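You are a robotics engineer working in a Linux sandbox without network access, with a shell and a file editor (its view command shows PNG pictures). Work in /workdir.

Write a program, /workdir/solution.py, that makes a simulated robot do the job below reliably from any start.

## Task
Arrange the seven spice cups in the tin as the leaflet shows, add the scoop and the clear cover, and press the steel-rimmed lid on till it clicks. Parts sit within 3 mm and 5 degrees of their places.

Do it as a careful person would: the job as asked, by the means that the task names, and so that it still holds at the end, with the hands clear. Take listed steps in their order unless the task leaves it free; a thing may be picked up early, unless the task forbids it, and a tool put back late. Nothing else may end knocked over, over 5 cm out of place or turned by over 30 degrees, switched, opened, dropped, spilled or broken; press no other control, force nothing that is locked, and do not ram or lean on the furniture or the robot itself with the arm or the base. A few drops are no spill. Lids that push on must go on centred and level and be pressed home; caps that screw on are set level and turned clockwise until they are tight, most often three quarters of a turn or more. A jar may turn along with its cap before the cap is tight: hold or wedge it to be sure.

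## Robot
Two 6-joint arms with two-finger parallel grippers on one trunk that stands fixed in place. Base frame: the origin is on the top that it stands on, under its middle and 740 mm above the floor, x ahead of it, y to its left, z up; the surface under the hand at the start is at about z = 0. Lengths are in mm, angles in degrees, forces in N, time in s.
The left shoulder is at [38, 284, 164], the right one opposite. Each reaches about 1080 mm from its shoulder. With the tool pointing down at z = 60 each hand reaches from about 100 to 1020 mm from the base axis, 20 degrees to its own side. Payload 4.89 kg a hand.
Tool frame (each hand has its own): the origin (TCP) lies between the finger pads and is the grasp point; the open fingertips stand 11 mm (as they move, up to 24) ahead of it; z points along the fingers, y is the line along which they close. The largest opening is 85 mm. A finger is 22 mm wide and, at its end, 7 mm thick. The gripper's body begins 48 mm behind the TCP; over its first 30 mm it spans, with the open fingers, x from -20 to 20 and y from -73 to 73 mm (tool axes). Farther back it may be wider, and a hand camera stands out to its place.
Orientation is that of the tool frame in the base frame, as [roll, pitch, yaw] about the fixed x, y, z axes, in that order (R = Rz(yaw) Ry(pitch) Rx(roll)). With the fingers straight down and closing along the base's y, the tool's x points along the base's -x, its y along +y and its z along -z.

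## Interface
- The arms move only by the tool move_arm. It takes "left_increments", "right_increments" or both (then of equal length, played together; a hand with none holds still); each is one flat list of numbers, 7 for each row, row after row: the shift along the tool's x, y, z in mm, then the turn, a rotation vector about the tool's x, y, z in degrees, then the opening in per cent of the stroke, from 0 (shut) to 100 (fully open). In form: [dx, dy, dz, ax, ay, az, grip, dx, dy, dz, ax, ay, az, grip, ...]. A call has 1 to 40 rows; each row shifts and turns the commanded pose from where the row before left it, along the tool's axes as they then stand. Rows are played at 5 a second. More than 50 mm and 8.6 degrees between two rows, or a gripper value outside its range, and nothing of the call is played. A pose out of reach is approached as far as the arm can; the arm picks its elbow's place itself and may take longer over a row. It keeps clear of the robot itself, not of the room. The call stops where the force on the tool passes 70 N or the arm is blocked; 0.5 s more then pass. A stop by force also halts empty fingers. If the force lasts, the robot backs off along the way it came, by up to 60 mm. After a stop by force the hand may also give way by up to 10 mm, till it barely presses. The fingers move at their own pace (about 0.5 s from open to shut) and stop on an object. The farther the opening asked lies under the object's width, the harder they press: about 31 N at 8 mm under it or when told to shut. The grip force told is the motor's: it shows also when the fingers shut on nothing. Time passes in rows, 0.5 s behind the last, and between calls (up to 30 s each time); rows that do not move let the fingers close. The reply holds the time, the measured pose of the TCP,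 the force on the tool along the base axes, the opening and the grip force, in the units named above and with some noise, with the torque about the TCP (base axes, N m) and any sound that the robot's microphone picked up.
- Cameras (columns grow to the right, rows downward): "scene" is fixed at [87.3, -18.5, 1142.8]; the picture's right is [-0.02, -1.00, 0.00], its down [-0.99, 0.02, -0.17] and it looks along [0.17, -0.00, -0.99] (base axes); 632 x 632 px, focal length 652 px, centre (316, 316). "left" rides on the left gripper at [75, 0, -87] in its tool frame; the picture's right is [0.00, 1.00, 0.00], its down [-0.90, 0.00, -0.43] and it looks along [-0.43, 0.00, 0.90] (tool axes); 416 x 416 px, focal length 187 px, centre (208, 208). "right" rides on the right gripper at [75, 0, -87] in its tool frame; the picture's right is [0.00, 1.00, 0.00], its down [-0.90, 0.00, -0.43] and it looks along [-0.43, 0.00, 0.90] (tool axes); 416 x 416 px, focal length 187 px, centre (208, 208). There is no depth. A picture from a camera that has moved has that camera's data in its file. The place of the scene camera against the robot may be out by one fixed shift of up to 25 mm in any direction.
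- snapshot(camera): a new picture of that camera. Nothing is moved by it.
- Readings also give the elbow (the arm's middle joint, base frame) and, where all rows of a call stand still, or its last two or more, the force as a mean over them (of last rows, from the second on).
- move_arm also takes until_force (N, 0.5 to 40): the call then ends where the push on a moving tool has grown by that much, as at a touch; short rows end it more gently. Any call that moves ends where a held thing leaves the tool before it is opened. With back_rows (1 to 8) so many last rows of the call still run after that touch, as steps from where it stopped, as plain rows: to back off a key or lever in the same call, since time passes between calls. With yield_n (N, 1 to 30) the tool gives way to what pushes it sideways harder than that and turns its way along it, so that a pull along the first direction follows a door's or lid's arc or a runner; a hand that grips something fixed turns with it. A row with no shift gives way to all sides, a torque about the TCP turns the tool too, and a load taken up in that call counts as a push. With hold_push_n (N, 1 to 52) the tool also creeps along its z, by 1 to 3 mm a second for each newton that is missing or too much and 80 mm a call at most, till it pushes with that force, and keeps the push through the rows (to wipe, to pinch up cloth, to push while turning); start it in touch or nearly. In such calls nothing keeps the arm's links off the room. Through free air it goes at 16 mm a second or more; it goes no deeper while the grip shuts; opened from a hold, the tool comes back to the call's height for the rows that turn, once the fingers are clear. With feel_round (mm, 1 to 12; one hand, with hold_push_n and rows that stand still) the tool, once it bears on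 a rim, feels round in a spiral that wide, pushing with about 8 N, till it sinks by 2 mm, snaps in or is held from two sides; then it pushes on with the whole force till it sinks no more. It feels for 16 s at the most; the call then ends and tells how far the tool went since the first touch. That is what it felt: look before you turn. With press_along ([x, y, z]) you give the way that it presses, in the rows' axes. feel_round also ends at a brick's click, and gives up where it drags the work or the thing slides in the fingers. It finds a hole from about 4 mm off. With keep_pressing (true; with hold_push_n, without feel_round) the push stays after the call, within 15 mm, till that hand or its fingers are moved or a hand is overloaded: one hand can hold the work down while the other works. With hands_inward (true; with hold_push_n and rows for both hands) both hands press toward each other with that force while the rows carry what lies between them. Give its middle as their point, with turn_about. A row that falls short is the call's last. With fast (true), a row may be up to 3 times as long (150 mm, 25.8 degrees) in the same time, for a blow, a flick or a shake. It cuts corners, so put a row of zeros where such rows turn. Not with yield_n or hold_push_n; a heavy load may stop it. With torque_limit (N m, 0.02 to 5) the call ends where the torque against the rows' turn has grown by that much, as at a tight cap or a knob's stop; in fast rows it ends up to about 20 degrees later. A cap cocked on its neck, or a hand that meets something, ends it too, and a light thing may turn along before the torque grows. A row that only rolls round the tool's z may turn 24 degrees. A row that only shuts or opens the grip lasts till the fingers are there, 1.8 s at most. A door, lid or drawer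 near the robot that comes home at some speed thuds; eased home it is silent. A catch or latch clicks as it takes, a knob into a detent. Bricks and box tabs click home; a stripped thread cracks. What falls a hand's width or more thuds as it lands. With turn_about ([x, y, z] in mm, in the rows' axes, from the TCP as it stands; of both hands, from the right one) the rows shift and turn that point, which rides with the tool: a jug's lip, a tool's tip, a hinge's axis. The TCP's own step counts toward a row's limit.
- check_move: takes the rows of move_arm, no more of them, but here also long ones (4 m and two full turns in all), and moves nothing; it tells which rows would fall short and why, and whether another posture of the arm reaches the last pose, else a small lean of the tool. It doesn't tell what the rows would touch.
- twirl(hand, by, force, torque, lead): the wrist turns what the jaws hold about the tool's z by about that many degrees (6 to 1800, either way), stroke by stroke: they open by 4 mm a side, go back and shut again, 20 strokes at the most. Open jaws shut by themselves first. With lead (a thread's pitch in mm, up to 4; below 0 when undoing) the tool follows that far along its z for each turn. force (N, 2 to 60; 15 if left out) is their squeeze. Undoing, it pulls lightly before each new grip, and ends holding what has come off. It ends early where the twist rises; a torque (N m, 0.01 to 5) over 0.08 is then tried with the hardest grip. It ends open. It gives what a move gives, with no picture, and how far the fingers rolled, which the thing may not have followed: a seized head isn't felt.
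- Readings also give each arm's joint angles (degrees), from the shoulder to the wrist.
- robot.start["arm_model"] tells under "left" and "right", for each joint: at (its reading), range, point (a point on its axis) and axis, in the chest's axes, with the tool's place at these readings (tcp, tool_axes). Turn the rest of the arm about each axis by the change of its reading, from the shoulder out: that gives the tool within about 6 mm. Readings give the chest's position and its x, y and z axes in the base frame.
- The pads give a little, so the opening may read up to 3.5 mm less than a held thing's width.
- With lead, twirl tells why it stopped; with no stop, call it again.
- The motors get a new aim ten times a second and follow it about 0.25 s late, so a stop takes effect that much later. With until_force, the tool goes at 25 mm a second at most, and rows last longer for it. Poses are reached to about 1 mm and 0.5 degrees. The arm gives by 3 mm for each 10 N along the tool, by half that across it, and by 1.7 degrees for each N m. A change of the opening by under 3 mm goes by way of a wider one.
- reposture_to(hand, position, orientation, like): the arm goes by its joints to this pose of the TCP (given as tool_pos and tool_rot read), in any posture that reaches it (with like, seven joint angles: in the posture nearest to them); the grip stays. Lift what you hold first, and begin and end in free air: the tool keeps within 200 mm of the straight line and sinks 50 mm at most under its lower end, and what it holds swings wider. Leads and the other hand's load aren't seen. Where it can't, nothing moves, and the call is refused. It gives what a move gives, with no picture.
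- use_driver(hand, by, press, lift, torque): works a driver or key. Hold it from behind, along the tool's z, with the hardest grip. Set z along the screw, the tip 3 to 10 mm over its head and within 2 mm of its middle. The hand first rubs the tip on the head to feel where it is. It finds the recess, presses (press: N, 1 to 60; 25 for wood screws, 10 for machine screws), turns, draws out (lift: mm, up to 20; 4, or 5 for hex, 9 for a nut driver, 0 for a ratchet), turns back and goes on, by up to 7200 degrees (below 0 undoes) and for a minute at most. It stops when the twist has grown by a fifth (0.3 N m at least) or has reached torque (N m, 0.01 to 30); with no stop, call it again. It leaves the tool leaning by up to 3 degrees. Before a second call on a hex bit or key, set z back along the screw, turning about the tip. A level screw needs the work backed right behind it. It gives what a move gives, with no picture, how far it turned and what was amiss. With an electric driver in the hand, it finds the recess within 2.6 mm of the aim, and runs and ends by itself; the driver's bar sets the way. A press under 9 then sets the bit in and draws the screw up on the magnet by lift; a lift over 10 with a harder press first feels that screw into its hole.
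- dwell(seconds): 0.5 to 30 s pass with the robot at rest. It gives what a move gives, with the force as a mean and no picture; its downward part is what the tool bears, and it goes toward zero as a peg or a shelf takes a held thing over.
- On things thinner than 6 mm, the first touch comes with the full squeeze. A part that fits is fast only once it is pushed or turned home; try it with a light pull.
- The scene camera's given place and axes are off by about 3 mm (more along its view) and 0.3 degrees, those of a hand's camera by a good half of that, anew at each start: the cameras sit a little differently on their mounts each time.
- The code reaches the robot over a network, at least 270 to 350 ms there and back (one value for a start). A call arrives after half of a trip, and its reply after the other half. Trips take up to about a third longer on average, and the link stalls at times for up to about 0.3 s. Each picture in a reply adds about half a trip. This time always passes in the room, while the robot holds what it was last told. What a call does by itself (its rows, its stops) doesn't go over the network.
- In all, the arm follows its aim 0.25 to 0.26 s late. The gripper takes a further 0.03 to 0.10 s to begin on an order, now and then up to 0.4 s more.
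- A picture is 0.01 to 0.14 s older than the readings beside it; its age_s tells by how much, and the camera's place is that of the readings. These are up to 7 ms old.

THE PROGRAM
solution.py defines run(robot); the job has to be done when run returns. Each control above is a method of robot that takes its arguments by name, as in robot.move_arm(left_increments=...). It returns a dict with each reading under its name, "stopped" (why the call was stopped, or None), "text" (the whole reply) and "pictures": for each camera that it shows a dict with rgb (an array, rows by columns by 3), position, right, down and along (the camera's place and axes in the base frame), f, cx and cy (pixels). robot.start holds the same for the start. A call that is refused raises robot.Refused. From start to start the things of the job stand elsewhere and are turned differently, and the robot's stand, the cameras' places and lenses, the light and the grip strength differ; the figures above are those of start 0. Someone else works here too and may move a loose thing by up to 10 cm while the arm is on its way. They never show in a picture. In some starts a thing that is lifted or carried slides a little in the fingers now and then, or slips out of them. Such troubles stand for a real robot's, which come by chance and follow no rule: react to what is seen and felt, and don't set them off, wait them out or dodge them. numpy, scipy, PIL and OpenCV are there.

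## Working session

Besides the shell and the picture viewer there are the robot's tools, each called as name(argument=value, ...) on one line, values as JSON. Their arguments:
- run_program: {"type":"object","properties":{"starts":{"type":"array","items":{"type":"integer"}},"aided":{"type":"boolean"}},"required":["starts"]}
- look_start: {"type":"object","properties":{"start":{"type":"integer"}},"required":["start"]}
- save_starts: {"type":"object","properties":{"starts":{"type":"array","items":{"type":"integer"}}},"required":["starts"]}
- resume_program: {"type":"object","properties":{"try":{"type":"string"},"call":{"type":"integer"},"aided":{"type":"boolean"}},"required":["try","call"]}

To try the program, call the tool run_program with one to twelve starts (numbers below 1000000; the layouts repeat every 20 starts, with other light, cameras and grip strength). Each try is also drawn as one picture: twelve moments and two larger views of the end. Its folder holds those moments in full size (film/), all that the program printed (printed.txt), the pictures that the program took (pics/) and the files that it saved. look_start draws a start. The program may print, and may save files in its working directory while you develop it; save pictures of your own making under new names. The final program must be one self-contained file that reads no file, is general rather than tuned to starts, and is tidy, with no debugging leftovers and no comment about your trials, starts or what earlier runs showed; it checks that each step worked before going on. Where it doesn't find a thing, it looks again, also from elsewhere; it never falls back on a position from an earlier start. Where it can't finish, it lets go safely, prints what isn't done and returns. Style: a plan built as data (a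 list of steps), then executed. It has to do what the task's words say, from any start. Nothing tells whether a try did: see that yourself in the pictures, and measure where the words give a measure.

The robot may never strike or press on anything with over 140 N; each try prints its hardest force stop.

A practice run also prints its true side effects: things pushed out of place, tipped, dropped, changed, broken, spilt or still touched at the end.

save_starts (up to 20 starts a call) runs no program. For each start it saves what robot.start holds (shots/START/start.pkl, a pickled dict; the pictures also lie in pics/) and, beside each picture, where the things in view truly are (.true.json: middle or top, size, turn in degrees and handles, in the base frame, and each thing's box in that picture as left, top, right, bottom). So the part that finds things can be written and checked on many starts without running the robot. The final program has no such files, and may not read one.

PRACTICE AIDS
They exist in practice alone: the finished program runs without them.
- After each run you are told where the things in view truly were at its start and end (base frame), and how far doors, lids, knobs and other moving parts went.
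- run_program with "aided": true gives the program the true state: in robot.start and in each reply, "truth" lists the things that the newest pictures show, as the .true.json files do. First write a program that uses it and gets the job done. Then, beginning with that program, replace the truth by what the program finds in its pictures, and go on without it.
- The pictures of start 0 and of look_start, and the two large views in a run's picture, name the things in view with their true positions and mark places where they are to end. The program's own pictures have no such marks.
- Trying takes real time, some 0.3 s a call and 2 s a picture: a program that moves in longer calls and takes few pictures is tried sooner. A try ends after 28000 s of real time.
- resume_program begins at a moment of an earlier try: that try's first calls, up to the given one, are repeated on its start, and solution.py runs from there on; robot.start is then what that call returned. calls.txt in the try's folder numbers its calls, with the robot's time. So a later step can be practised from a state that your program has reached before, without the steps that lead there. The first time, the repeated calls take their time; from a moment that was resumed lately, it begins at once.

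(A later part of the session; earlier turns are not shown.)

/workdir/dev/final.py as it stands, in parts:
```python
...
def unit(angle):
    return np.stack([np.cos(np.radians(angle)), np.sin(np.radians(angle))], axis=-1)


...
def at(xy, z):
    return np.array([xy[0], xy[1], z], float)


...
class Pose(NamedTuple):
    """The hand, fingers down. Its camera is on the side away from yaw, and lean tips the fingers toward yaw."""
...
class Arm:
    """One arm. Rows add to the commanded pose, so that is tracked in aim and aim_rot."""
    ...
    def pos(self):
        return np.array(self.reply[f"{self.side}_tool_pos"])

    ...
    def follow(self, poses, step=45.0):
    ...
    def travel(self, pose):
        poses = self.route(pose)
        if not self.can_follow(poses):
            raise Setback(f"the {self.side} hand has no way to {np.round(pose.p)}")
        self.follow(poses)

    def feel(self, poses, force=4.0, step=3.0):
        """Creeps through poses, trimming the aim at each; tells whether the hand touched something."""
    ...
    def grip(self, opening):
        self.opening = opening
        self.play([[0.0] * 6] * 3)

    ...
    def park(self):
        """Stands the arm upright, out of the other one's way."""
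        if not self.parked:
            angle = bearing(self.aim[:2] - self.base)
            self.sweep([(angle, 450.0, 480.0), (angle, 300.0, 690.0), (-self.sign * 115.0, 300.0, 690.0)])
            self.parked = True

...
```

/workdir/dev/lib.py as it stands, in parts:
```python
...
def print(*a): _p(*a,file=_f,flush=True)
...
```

```bash
cd /workdir/runs; for s in 20 17 13; do echo == $s; awk '/^STEP scoop 1/,/^STEP cover 1/' 020_start$s/log.txt | grep -v "see \(se\|cu\|fe\|ch\|mu\|tu\|tin\)\|  pic\|  rec" | cut -c1-200 | head -42; done
```

```text
== 20
STEP scoop 1
  choice right (180.0, 0.0, np.float64(286.5), np.float64(-88.52098395063655))
  m 693.8 r 32  [158.7 324.5 105.6] -253.4 w 18.0 F [0.3, -0.2, 0.9] 
    see scoop [164.3 300.5   0.8] 287.5 err [-0.2 -1.   0.8]
  m 698.1 r 11 {'until_force': 4.0} [157.  324.6  51.7] -252.5 w 18.0 F [-0.4, 0.6, 0.0] 
    see scoop [164.3 300.5   0.4] 288.5 err [-0.2 -1.   0.4]
    see scoop [164.2 300.6   0.1] 288.5 err [-0.2 -0.8  0.1]
  m 703.4 r 16 {'until_force': 4.0} [170.9 279.1  52.3] -251.5 w 18.0 F [0.3, 0.7, 0.6] 
  m 704.9 r 3 {'until_force': 4.0} [172.  279.7  44. ] -251.5 w 18.0 F [-0.4, -0.5, -1.1] 
  m 706.5 r 4 {'until_force': 4.0} [171.7 279.4  32.2] -251.5 w 18.0 F [0.5, 0.0, -0.9] 
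  m 708.4 r 3  [171.6 279.4  32.3] -251.5 w 6.8 F [-0.5, 0.0, 0.2] 
  m 710.3 r 5  [171.  281.2  52.5] -251.5 w 6.8 F [0.7, 0.2, -1.0] 
  m 712.4 r 6  [170.1 280.8 122.1] -251.5 w 6.8 F [-0.2, -0.5, 0.5] 
  m 716.2 r 12  [ 340.7 -101.7  124.3] -268.4 w 6.8 F [-0.2, -0.1, -0.1] 
    T spice scoop [340.0, -90.0, 100.0] -88.0 0
  target [ 339.7 -101.2   61. ] shift [0. 0. 0.]
  m 718.2 r 1 {'until_force': 3.0} [ 340.8 -101.3  124.4] -268.4 w 6.8 F [0.8, -0.3, -0.8] 
  m 719.8 r 4 {'until_force': 3.0} [ 338.6 -100.7  113.5] -268.4 w 6.8 F [-0.2, 0.0, 0.6] 
  m 722.6 r 9 {'until_force': 3.0} [ 339.3 -100.1   93.4] -268.4 w 6.8 F [0.0, 0.1, -1.0] 
  m 724.9 r 7 {'until_force': 3.0} [ 339.7 -101.4   76.8] -268.4 w 6.8 F [0.2, -0.7, -1.6] 
  m 726.8 r 5 {'until_force': 3.0} [ 340.1 -101.2   66.3] -268.4 w 6.8 F [0.7, 0.1, 0.1] 
  m 728.5 r 5 {'until_force': 3.0} [ 340.2 -101.1   60.1] -268.4 w 6.8 F [0.2, 0.6, 1.0] stopped in row 4 (right hand): TOUCH's lin
  seated scoop [ 0.5  0.1 -0.9]
  m 730.4 r 3  [ 340.2 -101.1   60.1] -268.4 w 10.8 F [-0.3, -0.2, 0.1] 
  m 732.3 r 5  [ 340.6 -101.6   81. ] -268.4 w 10.8 F [0.0, 0.1, 0.4] 
  m 734.4 r 6  [ 340.  -101.6  149.9] -268.4 w 10.8 F [0.3, 0.1, -0.3] 
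  m 738.6 r 14  [338.8 -92.5 151.1] -192.5 w 0.0 F [-0.2, -0.6, -0.1] 
    T salt cup [340.0, -94.0, 25.0] 88.0 0
    T spice scoop [340.0, -92.0, 36.0] -85.0 0
  m 743.6 r 14  [338.8 -91.8 149.5] 77.5 w 0.0 F [0.2, -0.5, -0.1] 
  m 748.6 r 14  [339.  -91.9 149.8] -12.4 w 0.0 F [1.0, 0.6, 0.6] 
  m 753.6 r 14  [339.1 -92.  149.7] -102.5 w 0.0 F [-0.1, 0.0, 0.3] 
    see salt [340.9 -94.5   5.1]  err [ 0.9 -0.5  1.1]
    see scoop [339.5 -80.7  28.4] 275.0 err [ 0.6 -0.7  0.4]
  ERR 1.5 salt [ 1.7 -3.3  1.1] sesa [0.  0.6 0.5] cumi [ 0.2  0.3 -0.3] fenn [-0.8 -0.   0.6] chil [0.1 0.5 0.3] must [ 0.5  0.5 -0.6] turm [-0.4 -1.5 -0.1] scoo [ 0.6 -1.5  0.4] 3.5209839506364915
STEP cover 1
== 17
STEP scoop 1
  choice left (0.0, 0.0, np.float64(306.5), np.float64(-90.0))
  m 698.0 l 20  [172.2  44.6 107.3] -53.0 w 18.0 F [0.1, 0.1, 0.8] 
    see scoop [145.4  83.8   1.8] 308.0 err [-0.4  0.3  1.8]
  m 702.1 l 11 {'until_force': 4.0} [173.   46.9  55.3] -51.9 w 18.0 F [0.1, 0.5, 0.5] 
    see scoop [145.4  83.8   1.1] 307.0 err [-0.4  0.2  1.1]
    see scoop [145.4  83.8   1.2] 307.0 err [-0.3  0.2  1.2]
  m 705.9 l 9 {'until_force': 4.0} [157.5  66.7  54.4] -52.4 w 18.0 F [0.1, -0.6, -0.5] 
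  m 707.5 l 4 {'until_force': 4.0} [158.1  66.2  45.4] -52.4 w 18.0 F [0.6, 0.0, 0.3] 
  m 709.1 l 4 {'until_force': 4.0} [159.3  66.2  33.9] -52.4 w 18.0 F [1.0, -1.1, 0.2] 
  m 710.8 l 3  [159.2  66.3  34. ] -52.4 w 6.8 F [-0.5, -0.8, 0.2] 
  m 712.6 l 5  [158.9  66.3  53.5] -52.4 w 6.8 F [-0.4, -1.7, -0.1] 
  m 714.7 l 6  [158.6  66.2 120.6] -52.4 w 6.8 F [0.6, 0.8, 0.6] 
  m 718.3 l 12  [ 158.2 -216.8  121.2] -89.7 w 6.8 F [-0.5, 0.4, 0.2] 
    T spice scoop [158.0, -207.0, 95.0] -90.0 0
  target [ 156.2 -217.6   61. ] shift [0. 0. 0.]
  m 720.3 l 1 {'until_force': 3.0} [ 157.9 -216.3  119.9] -89.6 w 6.8 F [0.9, -0.7, 0.0] 
  m 721.7 l 3 {'until_force': 3.0} [ 157.1 -217.4  113.6] -89.7 w 6.8 F [0.2, -0.7, 0.2] 
  m 724.3 l 9 {'until_force': 3.0} [ 156.3 -219.    92.4] -89.6 w 6.8 F [1.0, 0.6, 0.3] 
  m 726.5 l 7 {'until_force': 3.0} [ 156.6 -217.4   77.7] -89.6 w 6.8 F [-0.3, 0.4, 0.0] 
  m 728.3 l 5 {'until_force': 3.0} [ 157.1 -217.5   66.7] -89.6 w 6.8 F [-0.2, -0.4, 0.4] 
  m 730.0 l 5 {'until_force': 3.0} [ 157.1 -217.6   61.9] -89.6 w 6.8 F [-0.9, 0.7, 0.7] stopped in row 4 (left hand): TOUCH's line
  seated scoop [0.9 0.  0.9]
  m 731.6 l 3  [ 157.1 -217.6   61.9] -89.6 w 10.8 F [-0.3, 0.3, -0.2] 
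  m 733.5 l 5  [ 157.6 -217.9   82. ] -89.6 w 10.8 F [0.7, 0.0, -0.5] 
  m 735.5 l 6  [ 156.2 -217.   148.8] -89.6 w 10.8 F [-0.3, 0.6, -0.3] 
  m 741.0 l 20  [ 156.4 -207.4  149.4] -204.5 w 0.3 F [-0.3, -0.3, -0.6] 
    T salt cup [157.0, -210.0, 25.0] 54.0 0
    T spice scoop [157.0, -209.0, 36.0] -90.0 0
  m 745.9 l 14  [ 156.2 -207.   149.6] -114.3 w 0.3 F [-0.2, -0.8, 0.2] 
  m 751.0 l 14  [ 156.1 -206.9  149.8] -24.2 w 0.3 F [-0.3, 0.3, -0.6] 
  m 755.9 l 14  [ 156.  -207.   148.6] 65.8 w 0.3 F [-0.8, 0.3, 0.2] 
    see salt [ 156.8 -210.3    3.7]  err [-0.2 -0.3 -0.3]
    see scoop [ 156.9 -197.3   27.1] 268.0 err [-0.1 -0.3 -0.9]
  ERR 0.0 salt [ 0.6 -2.6 -0.3] sesa [-0.3  0.7 -0.3] cumi [ 1.3  1.1 -1.1] fenn [ 1.3 -0.3 -0.7] chil [ 0.1 -0.  -1.2] must [-0.7 -0.9 -1. ] turm [-0.9 -0.9 -0.3] scoo [ 0.7 -1.6 -0.9] 2.0
STEP cover 1
== 13
STEP scoop 1
  choice right (0.0, 0.0, np.float64(339.5), np.float64(-90.0))
  m 1430.2 r 14  [271.1 362.  105.4] -20.1 w 17.8 F [0.2, -1.2, 0.5] 
    see scoop [229.  380.4   0.2] 341.0 err [-0.5 -0.1  0.2]
  m 1434.3 r 11 {'until_force': 4.0} [270.9 364.8  53.2] -18.6 w 17.8 F [0.6, 0.3, -0.5] 
    see scoop [229.1 380.6   0.7] 342.0 err [-0.4  0.1  0.7]
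    see scoop [229.1 380.6   0.8] 342.0 err [-0.5  0.1  0.8]
  m 1437.9 r 8 {'until_force': 4.0} [248.4 373.9  52.8] -17.7 w 17.8 F [-0.3, 0.4, -0.5] 
  m 1439.3 r 3 {'until_force': 4.0} [249.4 373.3  45. ] -17.7 w 17.8 F [-0.7, -1.0, -0.1] 
  m 1440.9 r 4 {'until_force': 4.0} [249.3 373.7  33.7] -17.7 w 17.8 F [0.2, -0.2, -0.3] 
  m 1442.5 r 3  [249.3 373.7  33.8] -17.7 w 6.8 F [-0.4, 0.2, 0.2] 
  m 1444.3 r 5  [249.6 374.1  52.5] -17.7 w 6.8 F [-0.3, -0.8, 0.2] 
  m 1446.3 r 6  [249.4 374.2 121.4] -17.7 w 6.8 F [0.2, -0.4, 0.0] 
  m 1449.9 r 12  [311.2 -61.8 122.3] -89.7 w 6.8 F [0.0, -0.2, 0.1] 
    T spice scoop [311.0, -53.0, 97.0] -90.0 1
  target [309.3 -61.   61. ] shift [0. 0. 0.]
  m 1452.0 r 1 {'until_force': 3.0} [311.2 -61.2 121.1] -89.7 w 6.8 F [0.6, -0.6, -0.4] 
  m 1453.6 r 4 {'until_force': 3.0} [310.6 -60.3 113.4] -89.6 w 6.8 F [-0.7, 1.0, 0.2] 
  m 1456.2 r 9 {'until_force': 3.0} [309.4 -59.9  93.4] -89.6 w 6.8 F [0.5, -0.5, -0.1] 
  m 1458.4 r 7 {'until_force': 3.0} [309.9 -61.1  77.2] -89.7 w 6.8 F [-0.9, -0.3, -0.2] 
  m 1460.2 r 5 {'until_force': 3.0} [309.  -61.2  66.7] -89.7 w 6.8 F [-0.8, -0.1, -0.4] 
  m 1461.8 r 5 {'until_force': 3.0} [309.7 -61.   61.6] -89.7 w 6.8 F [-0.9, 0.0, 0.8] stopped in row 4 (right hand): TOUCH's lin
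  seated scoop [ 0.4 -0.   0.6]
  m 1463.4 r 3  [309.8 -61.   61.6] -89.7 w 10.8 F [0.0, 0.1, 0.6] 
  m 1465.4 r 6  [309.8 -60.7  81.3] -89.7 w 10.8 F [-0.3, -0.1, -0.9] 
  m 1467.4 r 6  [308.7 -61.1 149.9] -89.7 w 10.8 F [-0.3, 0.2, 0.5] 
  m 1470.5 r 8  [309.3 -51.2 149.5] -95.5 w 0.2 F [0.0, -0.3, -0.1] 
    T spice scoop [310.0, -52.0, 36.0] -90.0 0
  m 1475.2 r 14  [309.3 -50.9 149.5] -5.4 w 0.2 F [-0.2, 0.2, -0.8] 
  m 1480.1 r 14  [309.1 -51.1 149.5] 84.6 w 0.2 F [-0.3, -0.3, 0.2] 
  m 1484.8 r 14  [309.2 -51.1 149.6] -185.5 w 0.2 F [-0.3, 1.1, 0.1] 
    see salt [308.7 -50.9   4.2]  err [-0.3  0.1  0.2]
    see scoop [308.9 -40.5  27.9] 268.5 err [-1.1 -0.5 -0.1]
  ERR 0.0 salt [-1.1 -0.1  0.2] sesa [-0.5 -0.1 -0. ] cumi [-1.  -0.5 -0.1] fenn [-1.7  0.5 -0.1] chil [-1.   0.3 -0.3] must [-1.3 -0.3 -0.5] turm [-1.5  0.2 -0.5] scoo [-0.9 -1.7 -0.1] 1.5
STEP cover 1
```

```bash
cd /workdir/runs; awk '$0 ~ /7(1[6-9]|2[0-9]|3[0-5])\./ || $0 ~ /6(4[0-9]|5[0-9]|6[0-9])\.[0-9] s/' 020_start20/calls.txt | cut -c1-150 | head -40; awk '/^STEP turmeric 1/,/^STEP scoop 1/' 020_start20/log.txt | grep -v "see \|  pic\|  rec" | cut -c1-200 | sed -n 10,32p; head -c 1500 ../dev/probe10.py
```

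```text
342 640.3 s move_arm
343 640.7 s check_move
344 644.0 s move_arm
345 645.1 s move_arm
346 645.5 s snapshot
347 647.2 s move_arm
348 650.6 s move_arm
349 653.3 s move_arm
350 655.6 s move_arm
351 657.5 s move_arm
352 658.9 s move_arm
353 660.4 s move_arm
354 662.3 s move_arm
355 664.4 s move_arm
356 664.7 s check_move
357 668.6 s move_arm
358 669.0 s snapshot
359 669.9 s check_move
382 716.2 s move_arm
383 716.6 s snapshot
384 718.2 s move_arm
385 719.8 s move_arm
386 722.6 s move_arm
387 724.9 s move_arm
388 726.8 s move_arm
389 728.5 s move_arm
390 730.4 s move_arm
391 732.3 s move_arm
392 734.4 s move_arm
393 734.8 s check_move
  m 640.3 r 6  [176.4  89.7 141.8] 60.1 w 4.4 F [0.5, 0.2, 0.2] 
  m 644.0 r 12  [ 364.  -157.5  138.1] 74.9 w 4.4 F [0.1, 0.4, -0.2] 
  m 645.1 r 1  [ 361.4 -154.6  143.1] 74.9 w 4.4 F [0.3, -0.2, 0.5] 
    T turmeric cup [336.0, -148.0, 108.0] 149.0 0
  target [ 362.5 -155.8   58. ] shift [0. 0. 0.]
  m 647.2 r 1 {'until_force': 3.0} [ 361.4 -154.7  142.9] 74.9 w 4.4 F [0.0, -0.3, -0.1] 
  m 650.6 r 13 {'until_force': 3.0} [ 362.5 -154.1  111.3] 74.9 w 4.4 F [0.2, 0.2, -0.8] 
  m 653.3 r 9 {'until_force': 3.0} [ 362.4 -156.    90. ] 74.9 w 4.4 F [0.1, -0.2, -1.0] 
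  m 655.6 r 7 {'until_force': 3.0} [ 362.2 -154.7   73.9] 74.9 w 4.4 F [0.8, 0.0, -0.5] 
  m 657.5 r 5 {'until_force': 3.0} [ 361.9 -156.1   63.5] 74.8 w 4.4 F [-0.7, 0.5, -0.3] 
  m 658.9 r 5 {'until_force': 3.0} [ 361.9 -156.3   60.5] 74.9 w 4.4 F [-0.4, -0.1, 0.7] stopped in row 3 (right hand): TOUCH's lin
  seated turmeric [-0.6 -0.5  2.5]
  m 660.4 r 3  [ 361.9 -156.3   60.4] 74.9 w 10.1 F [-0.7, -0.6, -0.3] 
  m 662.3 r 5  [ 362.3 -156.1   80.4] 74.9 w 10.1 F [-0.1, 0.7, -0.1] 
  m 664.4 r 6  [ 362.5 -155.7  150.5] 74.9 w 10.1 F [-0.2, 0.1, 0.2] 
  m 668.6 r 14  [336.7 -89.  149.9] -191.9 w 0.0 F [-0.1, -1.0, -0.4] 
    T round spice tin [339.0, -91.0, 36.0] -1.0 0
    T salt cup [338.0, -91.0, 25.0] 79.0 0
    T turmeric cup [339.0, -151.0, 25.0] 150.0 0
    T mustard seed cup [392.0, -119.0, 25.0] 7.0 0
    T fennel cup [336.0, -31.0, 25.0] 75.0 0
    T cumin cup [286.0, -62.0, 25.0] 7.0 0
    T sesame cup [288.0, -121.0, 25.0] 51.0 0
def run(robot):
    a=Arm(robot,'right'); l=Arm(robot,'left'); a.opening=0; l.park()
    def err(): return (a.pos-a.aim).round(1)
    for x,y,z,yaw in [(450,-330,260,0),(480,-70,130,60),(420,250,120,40),(300,310,160,120),(170,200,130,30),(230,0,130,-80),(300,-220,130,0),(430,260,130,40),(170,200,130,30)]:
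        a.travel(at((x,y),z),yaw); print(err(),end=' ')
        a.play([[0]*7]*2); print(err(),end=' ')
        for k in range(3): a.follow([(a.aim+[0,0,-8],a.aim_rot)],4); print(err(),end=' ')
        print()
```

```bash
cd /workdir/dev; cp ../solution.py /tmp/dev_solution.py; cat > ../solution.py <<'E'
import numpy as np
def run(robot):
    def show(tag,r):
        s=robot.snapshot(camera='right'); T={t['name']:t for t in s['truth']}
        print(tag,r['clock'],r['right_tool_pos'],r['right_width'],r['right_ft_force'],[(T[n]['centre'],T[n]['yaw']) for n in('salt cup','spice scoop','round spice tin') if n in T])
    def mv(dz,w,n=1): return robot.move_arm(right_increments=[0,0,dz/n,0,0,0,w/.85]*n)
    show('start',robot.start)
    show('hold',mv(0,0,2))
    for w in (4,6,7.5): show(f'w{w}',mv(0,w,2))
    show('w11',mv(0,11,2))
    for k in range(4): show('up',mv(-3,11))
    show('up',mv(-10,11,3))
E
```

```text
(no output)
```

resume_program(try="020_start20", call=389, aided=true)

```text
start 20: the program ran to its end; ended at 740 s after 21 calls; force stops 0; side effects: none; picture: runs/021_start20/film.png
truly, at the start (base frame, mm): round spice tin middle [335.0, -88.0, 36.0], turned -3.0 degrees; salt cup middle [449.0, 76.0, 25.0], turned 90.0 degrees; turmeric cup middle [153.0, 104.0, 21.0], turned 135.0 degrees; mustard seed cup middle [449.0, 254.0, 25.0], turned 90.0 degrees; chilli cup middle [271.0, 76.0, 25.0], turned 90.0 degrees; fennel cup middle [343.0, 169.0, 25.0], turned 38.0 degrees; cumin cup middle [449.0, 165.0, 25.0], turned 90.0 degrees; sesame cup middle [360.0, 254.0, 25.0], turned 90.0 degrees; spice scoop middle [168.0, 290.0, 8.0], turned -73.0 degrees; clear inner cover middle [289.0, -355.0, 15.0], turned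 87.0 degrees; steel-rimmed lid middle [497.0, -367.0, 23.0], turned 87.0 degrees; yellow dishcloth middle [490.0, 456.0, 18.0]; spice tin leaflet middle [635.0, 33.0, 133.0], turned -89.0 degrees; stone mortar middle [700.0, -540.0, 45.0], turned -90.0 degrees; long maroon tray middle [397.0, -361.0, 7.0], turned -93.0 degrees; square blue tray middle [360.0, 165.0, 7.0], turned -90.0 degrees
truly, at the end (base frame, mm): round spice tin middle [339.0, -92.0, 36.0], turned -1.0 degrees; salt cup middle [340.0, -95.0, 25.0], turned 88.0 degrees; turmeric cup middle [340.0, -153.0, 25.0], turned 149.0 degrees; mustard seed cup middle [392.0, -119.0, 25.0], turned 7.0 degrees; chilli cup middle [390.0, -59.0, 25.0], turned 68.0 degrees; fennel cup middle [336.0, -31.0, 25.0], turned 78.0 degrees; cumin cup middle [286.0, -63.0, 25.0], turned 7.0 degrees; sesame cup middle [288.0, -122.0, 25.0], turned 50.0 degrees; spice scoop middle [340.0, -92.0, 36.0], turned -88.0 degrees; clear inner cover middle [289.0, -355.0, 15.0], turned 87.0 degrees; steel-rimmed lid middle [497.0, -367.0, 23.0], turned 87.0 degrees; long maroon tray middle [397.0, -361.0, 7.0], turned -93.0 degrees; square blue tray middle [360.0, 165.0, 7.0], turned -90.0 degrees; spice tin leaflet middle [635.0, 33.0, 133.0], turned -89.0 degrees
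start 719.3 [340.0, -101.1, 58.7] 6.9 [0.1, -0.4, 1.4] [([339.0, -91.0, 25.0], 79.0), ([340.0, -90.0, 36.0], -88.0), ([339.0, -92.0, 36.0], -1.0)]
hold 721.2 [340.1, -101.1, 58.7] 6.9 [-0.2, -0.2, 1.2] [([339.0, -91.0, 25.0], 79.0), ([340.0, -90.0, 36.0], -88.0), ([339.0, -92.0, 36.0], -1.0)]
w4 723.0 [340.1, -101.1, 58.8] 6.9 [0.5, -0.7, 0.0] [([339.0, -91.0, 25.0], 79.0), ([340.0, -90.0, 36.0], -88.0), ([339.0, -92.0, 36.0], -1.0)]
w6 725.4 [340.1, -101.1, 58.7] 6.9 [0.3, -0.1, 0.2] [([340.0, -95.0, 25.0], 88.0), ([340.0, -92.0, 36.0], -89.0), ([339.0, -92.0, 36.0], -1.0)]
w7.5 727.7 [340.1, -101.1, 58.7] 7.3 [-0.6, -0.6, -0.2] [([340.0, -95.0, 25.0], 88.0), ([340.0, -92.0, 36.0], -88.0), ([339.0, -92.0, 36.0], -1.0)]
w11 730.1 [340.1, -101.1, 58.7] 11.4 [-0.6, 0.8, 0.3] [([340.0, -95.0, 25.0], 88.0), ([340.0, -92.0, 36.0], -88.0), ([339.0, -92.0, 36.0], -1.0)]
up 731.7 [340.1, -100.9, 62.1] 11.4 [-0.3, -0.1, -0.1] [([340.0, -95.0, 25.0], 88.0), ([340.0, -92.0, 36.0], -88.0), ([339.0, -92.0, 36.0], -1.0)]
up 733.3 [340.1, -101.0, 65.4] 11.4 [0.4, 0.2, -0.1] [([340.0, -95.0, 25.0], 88.0), ([340.0, -92.0, 36.0], -88.0), ([339.0, -92.0, 36.0], -1.0)]
up 735.0 [341.1, -101.1, 68.2] 11.4 [-0.2, 0.4, -0.9] [([340.0, -95.0, 25.0], 88.0), ([340.0, -92.0, 36.0], -88.0), ([339.0, -92.0, 36.0], -1.0)]
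up 736.6 [339.9, -100.9, 71.3] 11.4 [-0.9, -0.4, 0.1] [([340.0, -95.0, 25.0], 88.0), ([340.0, -92.0, 36.0], -88.0), ([339.0, -92.0, 36.0], -1.0)]
up 738.8 [340.3, -101.2, 81.5] 11.4 [0.3, 0.7, 0.1] [([340.0, -95.0, 25.0], 88.0), ([340.0, -92.0, 36.0], -88.0), ([339.0, -92.0, 36.0], -1.0)]
```

```bash
cd /workdir/dev; cat > ../solution.py <<'E'
import numpy as np
def run(robot):
    def show(tag,r):
        s=robot.snapshot(camera='right'); T={t['name']:t for t in s['truth']}
        print(tag,r['clock'],r['right_tool_pos'],r['right_width'],r['right_grip_force'],[(T[n]['centre'][:2],T[n]['yaw']) for n in('salt cup','spice scoop') if n in T])
    def mv(dz,w,n=1): return robot.move_arm(right_increments=[0,0,dz/n,0,0,0,w/.85]*n)
    show('start',robot.start)
    for w in (4.5,8.5,0,9.5,0,10.2,0,11,0,12,0,13): show(f'w{w}',mv(0,w,3))
E
```

```text
(no output)
```

resume_program(try="020_start20", call=389, aided=true)

```text
start 20: the program ran to its end; ended at 747 s after 25 calls; force stops 0; side effects: none; picture: runs/022_start20/film.png
truly, at the start (base frame, mm): round spice tin middle [335.0, -88.0, 36.0], turned -3.0 degrees; salt cup middle [449.0, 76.0, 25.0], turned 90.0 degrees; turmeric cup middle [153.0, 104.0, 21.0], turned 135.0 degrees; mustard seed cup middle [449.0, 254.0, 25.0], turned 90.0 degrees; chilli cup middle [271.0, 76.0, 25.0], turned 90.0 degrees; fennel cup middle [343.0, 169.0, 25.0], turned 38.0 degrees; cumin cup middle [449.0, 165.0, 25.0], turned 90.0 degrees; sesame cup middle [360.0, 254.0, 25.0], turned 90.0 degrees; spice scoop middle [168.0, 290.0, 8.0], turned -73.0 degrees; clear inner cover middle [289.0, -355.0, 15.0], turned 87.0 degrees; steel-rimmed lid middle [497.0, -367.0, 23.0], turned 87.0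 degrees; yellow dishcloth middle [490.0, 456.0, 18.0]; spice tin leaflet middle [635.0, 33.0, 133.0], turned -89.0 degrees; stone mortar middle [700.0, -540.0, 45.0], turned -90.0 degrees; long maroon tray middle [397.0, -361.0, 7.0], turned -93.0 degrees; square blue tray middle [360.0, 165.0, 7.0], turned -90.0 degrees
truly, at the end (base frame, mm): round spice tin middle [339.0, -92.0, 36.0], turned -1.0 degrees; salt cup middle [340.0, -95.0, 25.0], turned 88.0 degrees; turmeric cup middle [340.0, -153.0, 25.0], turned 149.0 degrees; mustard seed cup middle [392.0, -119.0, 25.0], turned 7.0 degrees; chilli cup middle [390.0, -59.0, 25.0], turned 68.0 degrees; fennel cup middle [336.0, -31.0, 25.0], turned 78.0 degrees; cumin cup middle [286.0, -63.0, 25.0], turned 7.0 degrees; sesame cup middle [288.0, -122.0, 25.0], turned 50.0 degrees; spice scoop middle [340.0, -92.0, 36.0], turned -89.0 degrees; clear inner cover middle [289.0, -355.0, 15.0], turned 87.0 degrees; steel-rimmed lid middle [497.0, -367.0, 23.0], turned 87.0 degrees; long maroon tray middle [397.0, -361.0, 7.0], turned -93.0 degrees; square blue tray middle [360.0, 165.0, 7.0], turned -90.0 degrees; spice tin leaflet middle [635.0, 33.0, 133.0], turned -89.0 degrees
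start 719.3 [340.0, -101.1, 58.7] 6.9 39.3 [([339.0, -91.0], 79.0), ([340.0, -90.0], -88.0)]
w4.5 721.4 [340.0, -101.1, 58.8] 6.9 9.0 [([339.0, -91.0], 79.0), ([340.0, -90.0], -88.0)]
w8.5 723.4 [340.0, -101.1, 58.7] 8.5 0.0 [([339.0, -92.0], 80.0), ([340.0, -90.0], -89.0)]
w0 725.6 [340.0, -101.1, 58.7] 7.0 39.6 [([339.0, -92.0], 80.0), ([340.0, -90.0], -88.0)]
w9.5 727.7 [340.0, -101.1, 58.7] 9.8 0.0 [([339.0, -94.0], 85.0), ([340.0, -92.0], -89.0)]
w0 729.9 [340.0, -101.1, 58.7] 6.8 39.2 [([339.0, -94.0], 85.0), ([340.0, -92.0], -88.0)]
w10.2 732.4 [339.9, -101.1, 58.7] 10.4 0.0 [([339.0, -94.0], 85.0), ([340.0, -92.0], -88.0)]
w0 734.6 [340.0, -101.1, 58.7] 6.7 39.3 [([339.0, -94.0], 85.0), ([340.0, -92.0], -88.0)]
w11 736.7 [339.9, -101.1, 58.6] 10.8 0.0 [([339.0, -94.0], 86.0), ([340.0, -92.0], -88.0)]
w0 739.0 [339.9, -101.1, 58.6] 6.8 39.4 [([339.0, -94.0], 86.0), ([340.0, -92.0], -88.0)]
w12 741.3 [339.9, -101.1, 58.6] 12.3 0.1 [([340.0, -95.0], 88.0), ([340.0, -93.0], -87.0)]
w0 743.5 [339.9, -101.1, 58.7] 6.9 39.4 [([340.0, -95.0], 88.0), ([340.0, -92.0], -88.0)]
w13 745.8 [339.9, -101.1, 58.6] 13.1 0.0 [([340.0, -95.0], 88.0), ([340.0, -92.0], -89.0)]
```

```bash
cd /workdir/dev; cat src/[a-d]_*.py > ../solution.py; cat >> ../solution.py <<'E'
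np.set_printoptions(suppress=True,precision=1)
def run(robot):
    a=Arm(robot,'right'); Arm(robot,'left').park()
    def cup():
        T={t['name']:t for t in robot.snapshot(camera='right')['truth']}; t=T['chilli cup']; return np.array(t['centre'][:2]),t['yaw']
    a.travel(Pose(at((271,76),100),0)); c,y=cup()
    for depth in (3,6,9,12,15):
        a.follow([Pose(at(c,80),0)]); a.feel([Pose(at(c,74),0),Pose(at(c,46+24-depth),0)])
        a.grip(20); a.grip(30); a.grip(45); print('depth',depth,a.pos,'stop width',a.width,a.reply['right_grip_force'],a.reply['right_ft_force'],cup()); a.grip(0)
        c,y=cup()
    for off,ws in ((10,(8,12,16,20)),):
      for w in ws:
        a.follow([Pose(at(c,80),0)]); a.feel([Pose(at(c+[off,0],74),0),Pose(at(c+[off,0],61),0)]); c0=cup()
        a.grip(w); c,y=cup(); print('off',off,a.pos[:2]-c0[0],'w',a.width,'moved',c-c0[0],y-c0[1]); a.follow([Pose(at(c,80),0)]); a.grip(0)
    for seq in ((12,),(4,8,12),(10,12)):
        a.follow([Pose(at(c,80),0)]); a.feel([Pose(at(c+[0,11],74),0),Pose(at(c+[0,11],61),0)]); c0=cup()
        for w in seq: a.grip(w)
        c,y=cup(); print('side',seq,a.pos[:2]-c0[0],'w',a.width,'moved',c-c0[0],y-c0[1]); a.grip(0); a.follow([Pose(at(a.aim,80),0)])
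E
```

```text
(no output)
```

run_program(starts=[0], aided=true)

```text
start 0: the program ran to its end; ended at 150 s after 108 calls; force stops 0; side effects: none; picture: runs/023_start0/film.png
truly, at the start (base frame, mm): round spice tin middle [335.0, -88.0, 36.0], turned -3.0 degrees; salt cup middle [449.0, 76.0, 25.0], turned 90.0 degrees; turmeric cup middle [153.0, 104.0, 21.0], turned 135.0 degrees; mustard seed cup middle [449.0, 254.0, 25.0], turned 90.0 degrees; chilli cup middle [271.0, 76.0, 25.0], turned 90.0 degrees; fennel cup middle [343.0, 169.0, 25.0], turned 38.0 degrees; cumin cup middle [449.0, 165.0, 25.0], turned 90.0 degrees; sesame cup middle [360.0, 254.0, 25.0], turned 90.0 degrees; spice scoop middle [168.0, 290.0, 8.0], turned -73.0 degrees; clear inner cover middle [289.0, -355.0, 15.0], turned 87.0 degrees; steel-rimmed lid middle [497.0, -367.0, 23.0], turned 87.0 degrees; spice tin leaflet middle [635.0, 33.0, 133.0], turned -89.0 degrees; square blue tray middle [360.0, 165.0, 7.0], turned -90.0 degrees; long maroon tray middle [397.0, -361.0, 7.0], turned -93.0 degrees; yellow dishcloth middle [490.0, 456.0, 18.0]
truly, at the end (base frame, mm): round spice tin middle [335.0, -88.0, 36.0], turned -3.0 degrees; salt cup middle [449.0, 76.0, 25.0], turned 90.0 degrees; turmeric cup middle [153.0, 104.0, 21.0], turned 135.0 degrees; mustard seed cup middle [449.0, 254.0, 25.0], turned 90.0 degrees; chilli cup middle [283.0, 117.0, 25.0], turned 98.0 degrees; fennel cup middle [343.0, 169.0, 25.0], turned 38.0 degrees; cumin cup middle [449.0, 165.0, 25.0], turned 90.0 degrees; sesame cup middle [360.0, 254.0, 25.0], turned 90.0 degrees; spice scoop middle [168.0, 290.0, 8.0], turned -73.0 degrees; clear inner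 cover middle [289.0, -355.0, 15.0], turned 87.0 degrees; steel-rimmed lid middle [497.0, -367.0, 23.0], turned 87.0 degrees; square blue tray middle [360.0, 165.0, 7.0], turned -90.0 degrees; red checked cloth middle [302.0, 470.0, 24.0]; spice tin leaflet middle [635.0, 33.0, 133.0], turned -89.0 degrees; yellow dishcloth middle [490.0, 456.0, 18.0]
depth 3 [271.6  75.8  67.7] stop width 45.0 0.0 [-0.9, 0.4, 3.1] (array([271.,  75.]), 90.0)
depth 6 [270.8  96.   63.9] stop width 46.1 0.1 [0.5, 1.0, -0.8] (array([271.,  96.]), 90.0)
depth 9 [270.7  95.8  61. ] stop width 46.2 0.1 [-0.7, -0.4, 1.7] (array([271.,  96.]), 91.0)
depth 12 [271.5  95.6  57.7] stop width 47.0 0.0 [0.1, 0.1, 0.0] (array([272.,  96.]), 91.0)
depth 15 [274.   96.1  55.1] stop width 47.2 0.1 [0.2, -0.1, 0.4] (array([275.,  96.]), 91.0)
off 10 [10.2 -1.1] w 8.1 moved [0. 0.] 0.0
off 10 [9.8 0.1] w 11.8 moved [0. 0.] 0.0
off 10 [9.5 1.4] w 15.7 moved [1. 2.] 2.0
off 10 [10.5 -0.7] w 20.1 moved [5. 0.] 3.0
side (12,) [-0.1 10.9] w 12.1 moved [0. 5.] 1.0
side (4, 8, 12) [-0.3 10.9] w 12.1 moved [0. 7.] -1.0
side (10, 12) [ 0.5 11.4] w 12.0 moved [1. 7.] 2.0
```

```bash
cd /workdir/dev; cat src/[a-d]_*.py > ../solution.py; cat >> ../solution.py <<'E'
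np.set_printoptions(suppress=True,precision=1)
def run(robot):
    a=Arm(robot,'right'); Arm(robot,'left').park()
    def cup():
        T={t['name']:t for t in robot.snapshot(camera='right')['truth']}; t=T['turmeric cup']; return np.array(t['centre'][:2])
    a.travel(Pose(at((153,104),100),0)); c=cup(); a.grip(10.5)
    for ways in ((0,180),(90,270)):
      for depth in (3,5,7,9,12,16):
        z=42+24-depth; o=[]
        a.follow([Pose(at(c,80),0)]); a.feel([Pose(at(c,72),0),Pose(at(c,z),0)]); c0=c
        for way in ways:
            a.feel([Pose(at(c0+19*unit(way),z),0)],step=2); c=cup(); o.append(((a.pos[:2]-c)@unit(way),(a.pos[:2]-c)@unit(way+90),42+24-a.pos[2]))
        a.feel([Pose(at(c,z),0)]); print(ways,depth,np.array(o).ravel(),a.width)
        a.feel([Pose(at(c0+13*unit(ways[0]),z),0)]); c=cup(); a.feel([Pose(at(c,z),0)])
E
```

```text
(no output)
```

run_program(starts=[0], aided=true)

```text
start 0: the program ran to its end; ended at 245 s after 137 calls; force stops 0; side effects: none; picture: runs/024_start0/film.png
truly, at the start (base frame, mm): round spice tin middle [335.0, -88.0, 36.0], turned -3.0 degrees; salt cup middle [449.0, 76.0, 25.0], turned 90.0 degrees; turmeric cup middle [153.0, 104.0, 21.0], turned 135.0 degrees; mustard seed cup middle [449.0, 254.0, 25.0], turned 90.0 degrees; chilli cup middle [271.0, 76.0, 25.0], turned 90.0 degrees; fennel cup middle [343.0, 169.0, 25.0], turned 38.0 degrees; cumin cup middle [449.0, 165.0, 25.0], turned 90.0 degrees; sesame cup middle [360.0, 254.0, 25.0], turned 90.0 degrees; spice scoop middle [168.0, 290.0, 8.0], turned -73.0 degrees; clear inner cover middle [289.0, -355.0, 15.0], turned 87.0 degrees; steel-rimmed lid middle [497.0, -367.0, 23.0], turned 87.0 degrees; spice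 tin leaflet middle [635.0, 33.0, 133.0], turned -89.0 degrees; square blue tray middle [360.0, 165.0, 7.0], turned -90.0 degrees; long maroon tray middle [397.0, -361.0, 7.0], turned -93.0 degrees; yellow dishcloth middle [490.0, 456.0, 18.0]
truly, at the end (base frame, mm): round spice tin middle [335.0, -88.0, 36.0], turned -3.0 degrees; salt cup middle [449.0, 76.0, 25.0], turned 90.0 degrees; turmeric cup middle [163.0, 126.0, 21.0], turned 166.0 degrees; mustard seed cup middle [449.0, 254.0, 25.0], turned 90.0 degrees; chilli cup middle [271.0, 76.0, 25.0], turned 90.0 degrees; fennel cup middle [343.0, 169.0, 25.0], turned 38.0 degrees; cumin cup middle [449.0, 165.0, 25.0], turned 90.0 degrees; sesame cup middle [360.0, 254.0, 25.0], turned 90.0 degrees; spice scoop middle [168.0, 290.0, 8.0], turned -73.0 degrees; clear inner cover middle [289.0, -355.0, 15.0], turned 87.0 degrees; steel-rimmed lid middle [497.0, -367.0, 23.0], turned 87.0 degrees; square blue tray middle [360.0, 165.0, 7.0], turned -90.0 degrees; red checked cloth middle [302.0, 470.0, 24.0]
(0, 180) 3 [11.8 -0.4  3.4 12.2 -0.3  3. ] 10.6
(0, 180) 5 [12.1  0.5  4.4 12.1  0.6  4.3] 10.6
(0, 180) 7 [12.2 -0.3  6.1 12.7  0.6  7. ] 10.6
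(0, 180) 9 [11.7  0.1  9.  11.5 -0.5  8.9] 10.6
(0, 180) 12 [10.6  0.1 12.  11.1  0.4 12.2] 10.6
(0, 180) 16 [11.1  0.1 15.2 12.2  0.6 15.3] 10.6
(90, 270) 3 [11.5  0.1  3.  11.3  1.   3.3] 10.6
(90, 270) 5 [11.9  1.4  4.9 12.   0.3  4.9] 10.6
(90, 270) 7 [7.6 0.7 6.6 7.2 0.5 7.4] 10.6
(90, 270) 9 [ 6.4  0.4  9.2  6.7 -0.5  9.1] 10.6
(90, 270) 12 [ 6.   0.7 12.5  6.9 -1.  12.9] 10.6
(90, 270) 16 [ 6.5  0.7 15.   7.2 -0.7 15.9] 10.6
```

```bash
cd /workdir/runs; for s in 2 10 4; do echo == $s; grep -B14 -A3 "SETBACK the fingers met\|SETBACK something" 020_start$s/log.txt | grep -v "  pic\|  rec" | cut -c1-220; done; awk '/^STEP scoop 2/,/^STEP cover 1/' 020_start4/log.txt | grep -v "see \(sa\|se\|cu\|fe\|ch\|mu\|tu\|tin\)\|  pic\|  rec" | cut -c1-200 | head -30; grep "T spice tin leaf" 020*/log.txt
```

```text
== 2
  choice left (90.0, 0.0, 270, np.float64(-130.0))
  m 520.5 l 14  [472.5 330.2 134.9] 0.3 w 14.9 F [0.4, 0.2, -0.2] 
  m 521.6 l 1  [475.  327.3 132.6] -0.2 w 14.9 F [0.5, -0.7, -0.7] 
    see mustard seed [449.3 353.7   2.1]  err [ 0.3 -0.3 -1.9]
  m 525.6 l 11 {'until_force': 4.0} [474.8 326.3  80. ] -0.2 w 14.9 F [1.3, -0.4, 0.0] 
    see mustard seed [448.4 353.5   3.8]  err [-0.6 -0.5 -0.2]
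    see mustard seed [448.8 353.6   3.2]  err [-0.2 -0.4 -0.8]
  m 529.1 l 9 {'until_force': 4.0} [447.8 326.4  80.7] -0.1 w 14.9 F [0.4, 0.0, -0.1] 
  m 530.5 l 3 {'until_force': 4.0} [449.4 327.6  73.3] -0.1 w 14.9 F [0.1, 0.3, -0.5] 
  m 533.1 l 7 {'until_force': 4.0} [449.2 327.6  52.2] -0.1 w 14.9 F [0.5, -0.9, 0.3] stopped in row 7 (left hand): TOUCH's line
SETBACK the fingers met something on the way down
  m 535.0 l 5  [450.  327.   71.7] -0.1 w 14.9 F [0.8, 0.9, -0.7] 
  m 537.2 l 7  [449.2 326.5 149.3] -0.1 w 14.9 F [-0.3, -0.2, -0.7] 
STEP mustard seed 2
== 10
STEP chilli 1
  choice right (90.0, 0.0, 330, np.float64(-70.0))
  m 541.1 r 26  [163.2 114.7 130. ] 60.2 w 14.7 F [-0.7, 0.3, -0.7] 
    see chilli [129.3 106.3  -1.7]  err [ 0.3  0.3 -1.7]
  m 545.0 r 11 {'until_force': 4.0} [164.4 113.8  79.3] 60.1 w 14.7 F [0.0, -0.5, 0.3] 
    see chilli [129.3 105.7  -0.6]  err [ 0.3 -0.3 -0.6]
    see chilli [129.3 106.   -1. ]  err [ 0.3  0.  -1. ]
  m 548.7 r 9 {'until_force': 4.0} [152.1  92.1  78. ] 60.1 w 14.7 F [0.2, 0.5, -0.1] 
  m 550.4 r 4 {'until_force': 4.0} [151.4  93.4  68.3] 60.1 w 14.7 F [-0.5, 0.6, 0.0] 
  m 553.0 r 7 {'until_force': 4.0} [153.6  92.8  48.4] 60.1 w 14.7 F [-0.9, -0.4, 0.1] stopped in row 7 (right hand): TOUCH's lin
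SETBACK the fingers met something on the way down
  m 555.0 r 5  [152.3  92.2  68.4] 60.1 w 14.7 F [-0.9, 0.6, -0.4] 
  m 557.4 r 7  [153.9  93.  151.1] 60.1 w 14.7 F [-1.1, 0.1, 0.1] 
STEP chilli 2
== 4
    see salt [ 368.6 -119.4    4.1]  err [ 0.6 -0.4  0.1]
    see sesame [ 317.1 -150.     3.9]  err [ 1.1 -0.  -0.1]
    see cumin [318.4 -88.8   3.7]  err [ 0.4  0.2 -0.3]
    see fennel [369.8 -59.2   4. ]  err [ 0.8 -0.2  0. ]
    see chilli [421.1 -90.3   3.7]  err [ 1.1 -0.3 -0.3]
    see mustard seed [ 420.5 -149.1    3.5]  err [ 0.5 -0.1 -0.5]
    see turmeric [ 369.1 -179.9    3.8]  err [ 0.1  0.1 -0.2]
  ERR 0.0 salt [-1.4  0.4  0.1] sesa [-1.  -0.3 -0.1] cumi [ 0.3  1.  -0.3] fenn [-0.2  0.5  0. ] chil [-0.9 -0.5 -0.3] must [-1.5  0.7 -0.5] turm [-0.9 -0.2 -0.2]
  choice left (0.0, 0.0, np.float64(331.5), np.float64(-90.0))
  m 758.7 l 20  [604.3 293.5 104.8] -28.7 w 18.1 F [-0.4, -0.3, 0.7] 
    see scoop [563.6 317.1   0.8] 330.5 err [ 0.2 -0.5  0.8]
  m 763.3 l 11 {'until_force': 4.0} [604.7 292.8  60. ] -29.5 w 18.1 F [-0.7, -0.5, -0.5] stopped in row 11 (left hand): TOUCH's lin
SETBACK something is in the hand's way
  m 765.1 l 5  [604.9 292.3  80. ] -29.5 w 18.1 F [-0.2, 1.2, -0.3] 
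  m 767.2 l 6  [605.1 293.  150.8] -29.5 w 18.1 F [0.8, 0.1, -0.8] 
STEP scoop 2
STEP scoop 2
  m 773.8 l 26  [ 363.4 -116.9  152. ] -184.2 w 0.0 F [-0.5, -0.9, -0.1] 
  m 774.9 l 1  [ 369.3 -119.   150. ] -183.7 w 0.0 F [-0.6, 0.3, -0.1] 
  m 779.9 l 14  [ 369.6 -120.4  149.9] -93.4 w 0.0 F [0.6, 0.2, 0.1] 
  m 784.9 l 14  [ 370.1 -120.1  149.8] -3.3 w 0.0 F [0.7, -0.7, -0.1] 
  m 789.9 l 14  [ 370.  -120.3  149.7] 86.7 w 0.0 F [-0.3, -0.5, 0.5] 
  ERR 0.0 salt [-1.3  0.4  0.2] sesa [-0.8 -0.2  0.2] cumi [ 0.3  1.  -0.3] fenn [-0.1  0.5  0.3] chil [-0.9 -0.7 -0. ] must [-1.5  0.6 -0.5] turm [-0.9 -0.3 -0.2]
  choice left (0.0, 0.0, np.float64(330.5), np.float64(-90.0))
  m 797.6 l 20  [605.  293.5 107.3] -29.6 w 18.0 F [-0.7, 0.1, -0.2] 
    see scoop [563.8 317.4   0.7] 331.5 err [ 0.4 -0.3  0.7]
  m 801.9 l 11 {'until_force': 4.0} [605.6 294.6  56.5] -28.5 w 18.0 F [-0.4, 0.3, 1.4] 
    see scoop [563.8 317.2   1. ] 330.5 err [ 0.4 -0.4  1. ]
    see scoop [563.8 317.3   0.8] 330.5 err [ 0.4 -0.3  0.8]
  m 805.7 l 9 {'until_force': 4.0} [582.8 306.2  56.4] -29.5 w 18.0 F [0.0, 0.2, 0.1] 
  m 807.4 l 4 {'until_force': 4.0} [582.4 306.9  45.8] -29.5 w 18.0 F [0.3, 0.6, -0.4] 
  m 809.1 l 4 {'until_force': 4.0} [583.2 306.1  33.8] -29.5 w 18.0 F [-0.2, 0.6, -0.6] 
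  m 810.7 l 3  [583.2 306.1  33.8] -29.5 w 6.7 F [0.2, -0.3, 0.2] 
  m 812.6 l 5  [583.1 306.2  53.8] -29.5 w 6.7 F [-0.1, 0.0, -0.3] 
  m 814.7 l 6  [583.6 305.6 121.4] -29.5 w 6.7 F [0.3, -0.4, 0.0] 
  m 818.3 l 12  [ 368.8 -130.9  120.3] -89.9 w 6.7 F [0.6, -0.2, -0.1] 
    T spice scoop [369.0, -119.0, 95.0] -90.0 0
  target [ 369.6 -129.6   61. ] shift [0. 0. 0.]
  m 820.3 l 1 {'until_force': 3.0} [ 369.1 -130.3  119. ] -89.9 w 6.7 F [0.1, -0.2, -0.2] 
  m 821.8 l 3 {'until_force': 3.0} [ 370.1 -130.2  111.8] -89.9 w 6.7 F [0.4, 1.0, 0.2] 
  m 824.2 l 8 {'until_force': 3.0} [ 369.4 -128.9   93.1] -89.9 w 6.7 F [-0.3, -0.1, -1.2] 
  m 826.5 l 7 {'until_force': 3.0} [ 369.6 -129.    77.2] -89.9 w 6.7 F [0.1, -0.5, -0.1] 
  m 828.4 l 5 {'until_force': 3.0} [ 369.6 -129.1   66.3] -89.9 w 6.7 F [-1.0, -0.5, -1.1] 
  m 829.9 l 5 {'until_force': 3.0} [ 369.6 -129.4   61.6] -89.9 w 6.7 F [0.2, 0.3, 0.2] stopped in row 4 (left hand): TOUCH's line
  seated scoop [0.  0.2 0.6]
  m 831.6 l 3  [ 369.6 -129.4   61.6] -89.9 w 10.8 F [0.4, -0.2, 0.5] 
```

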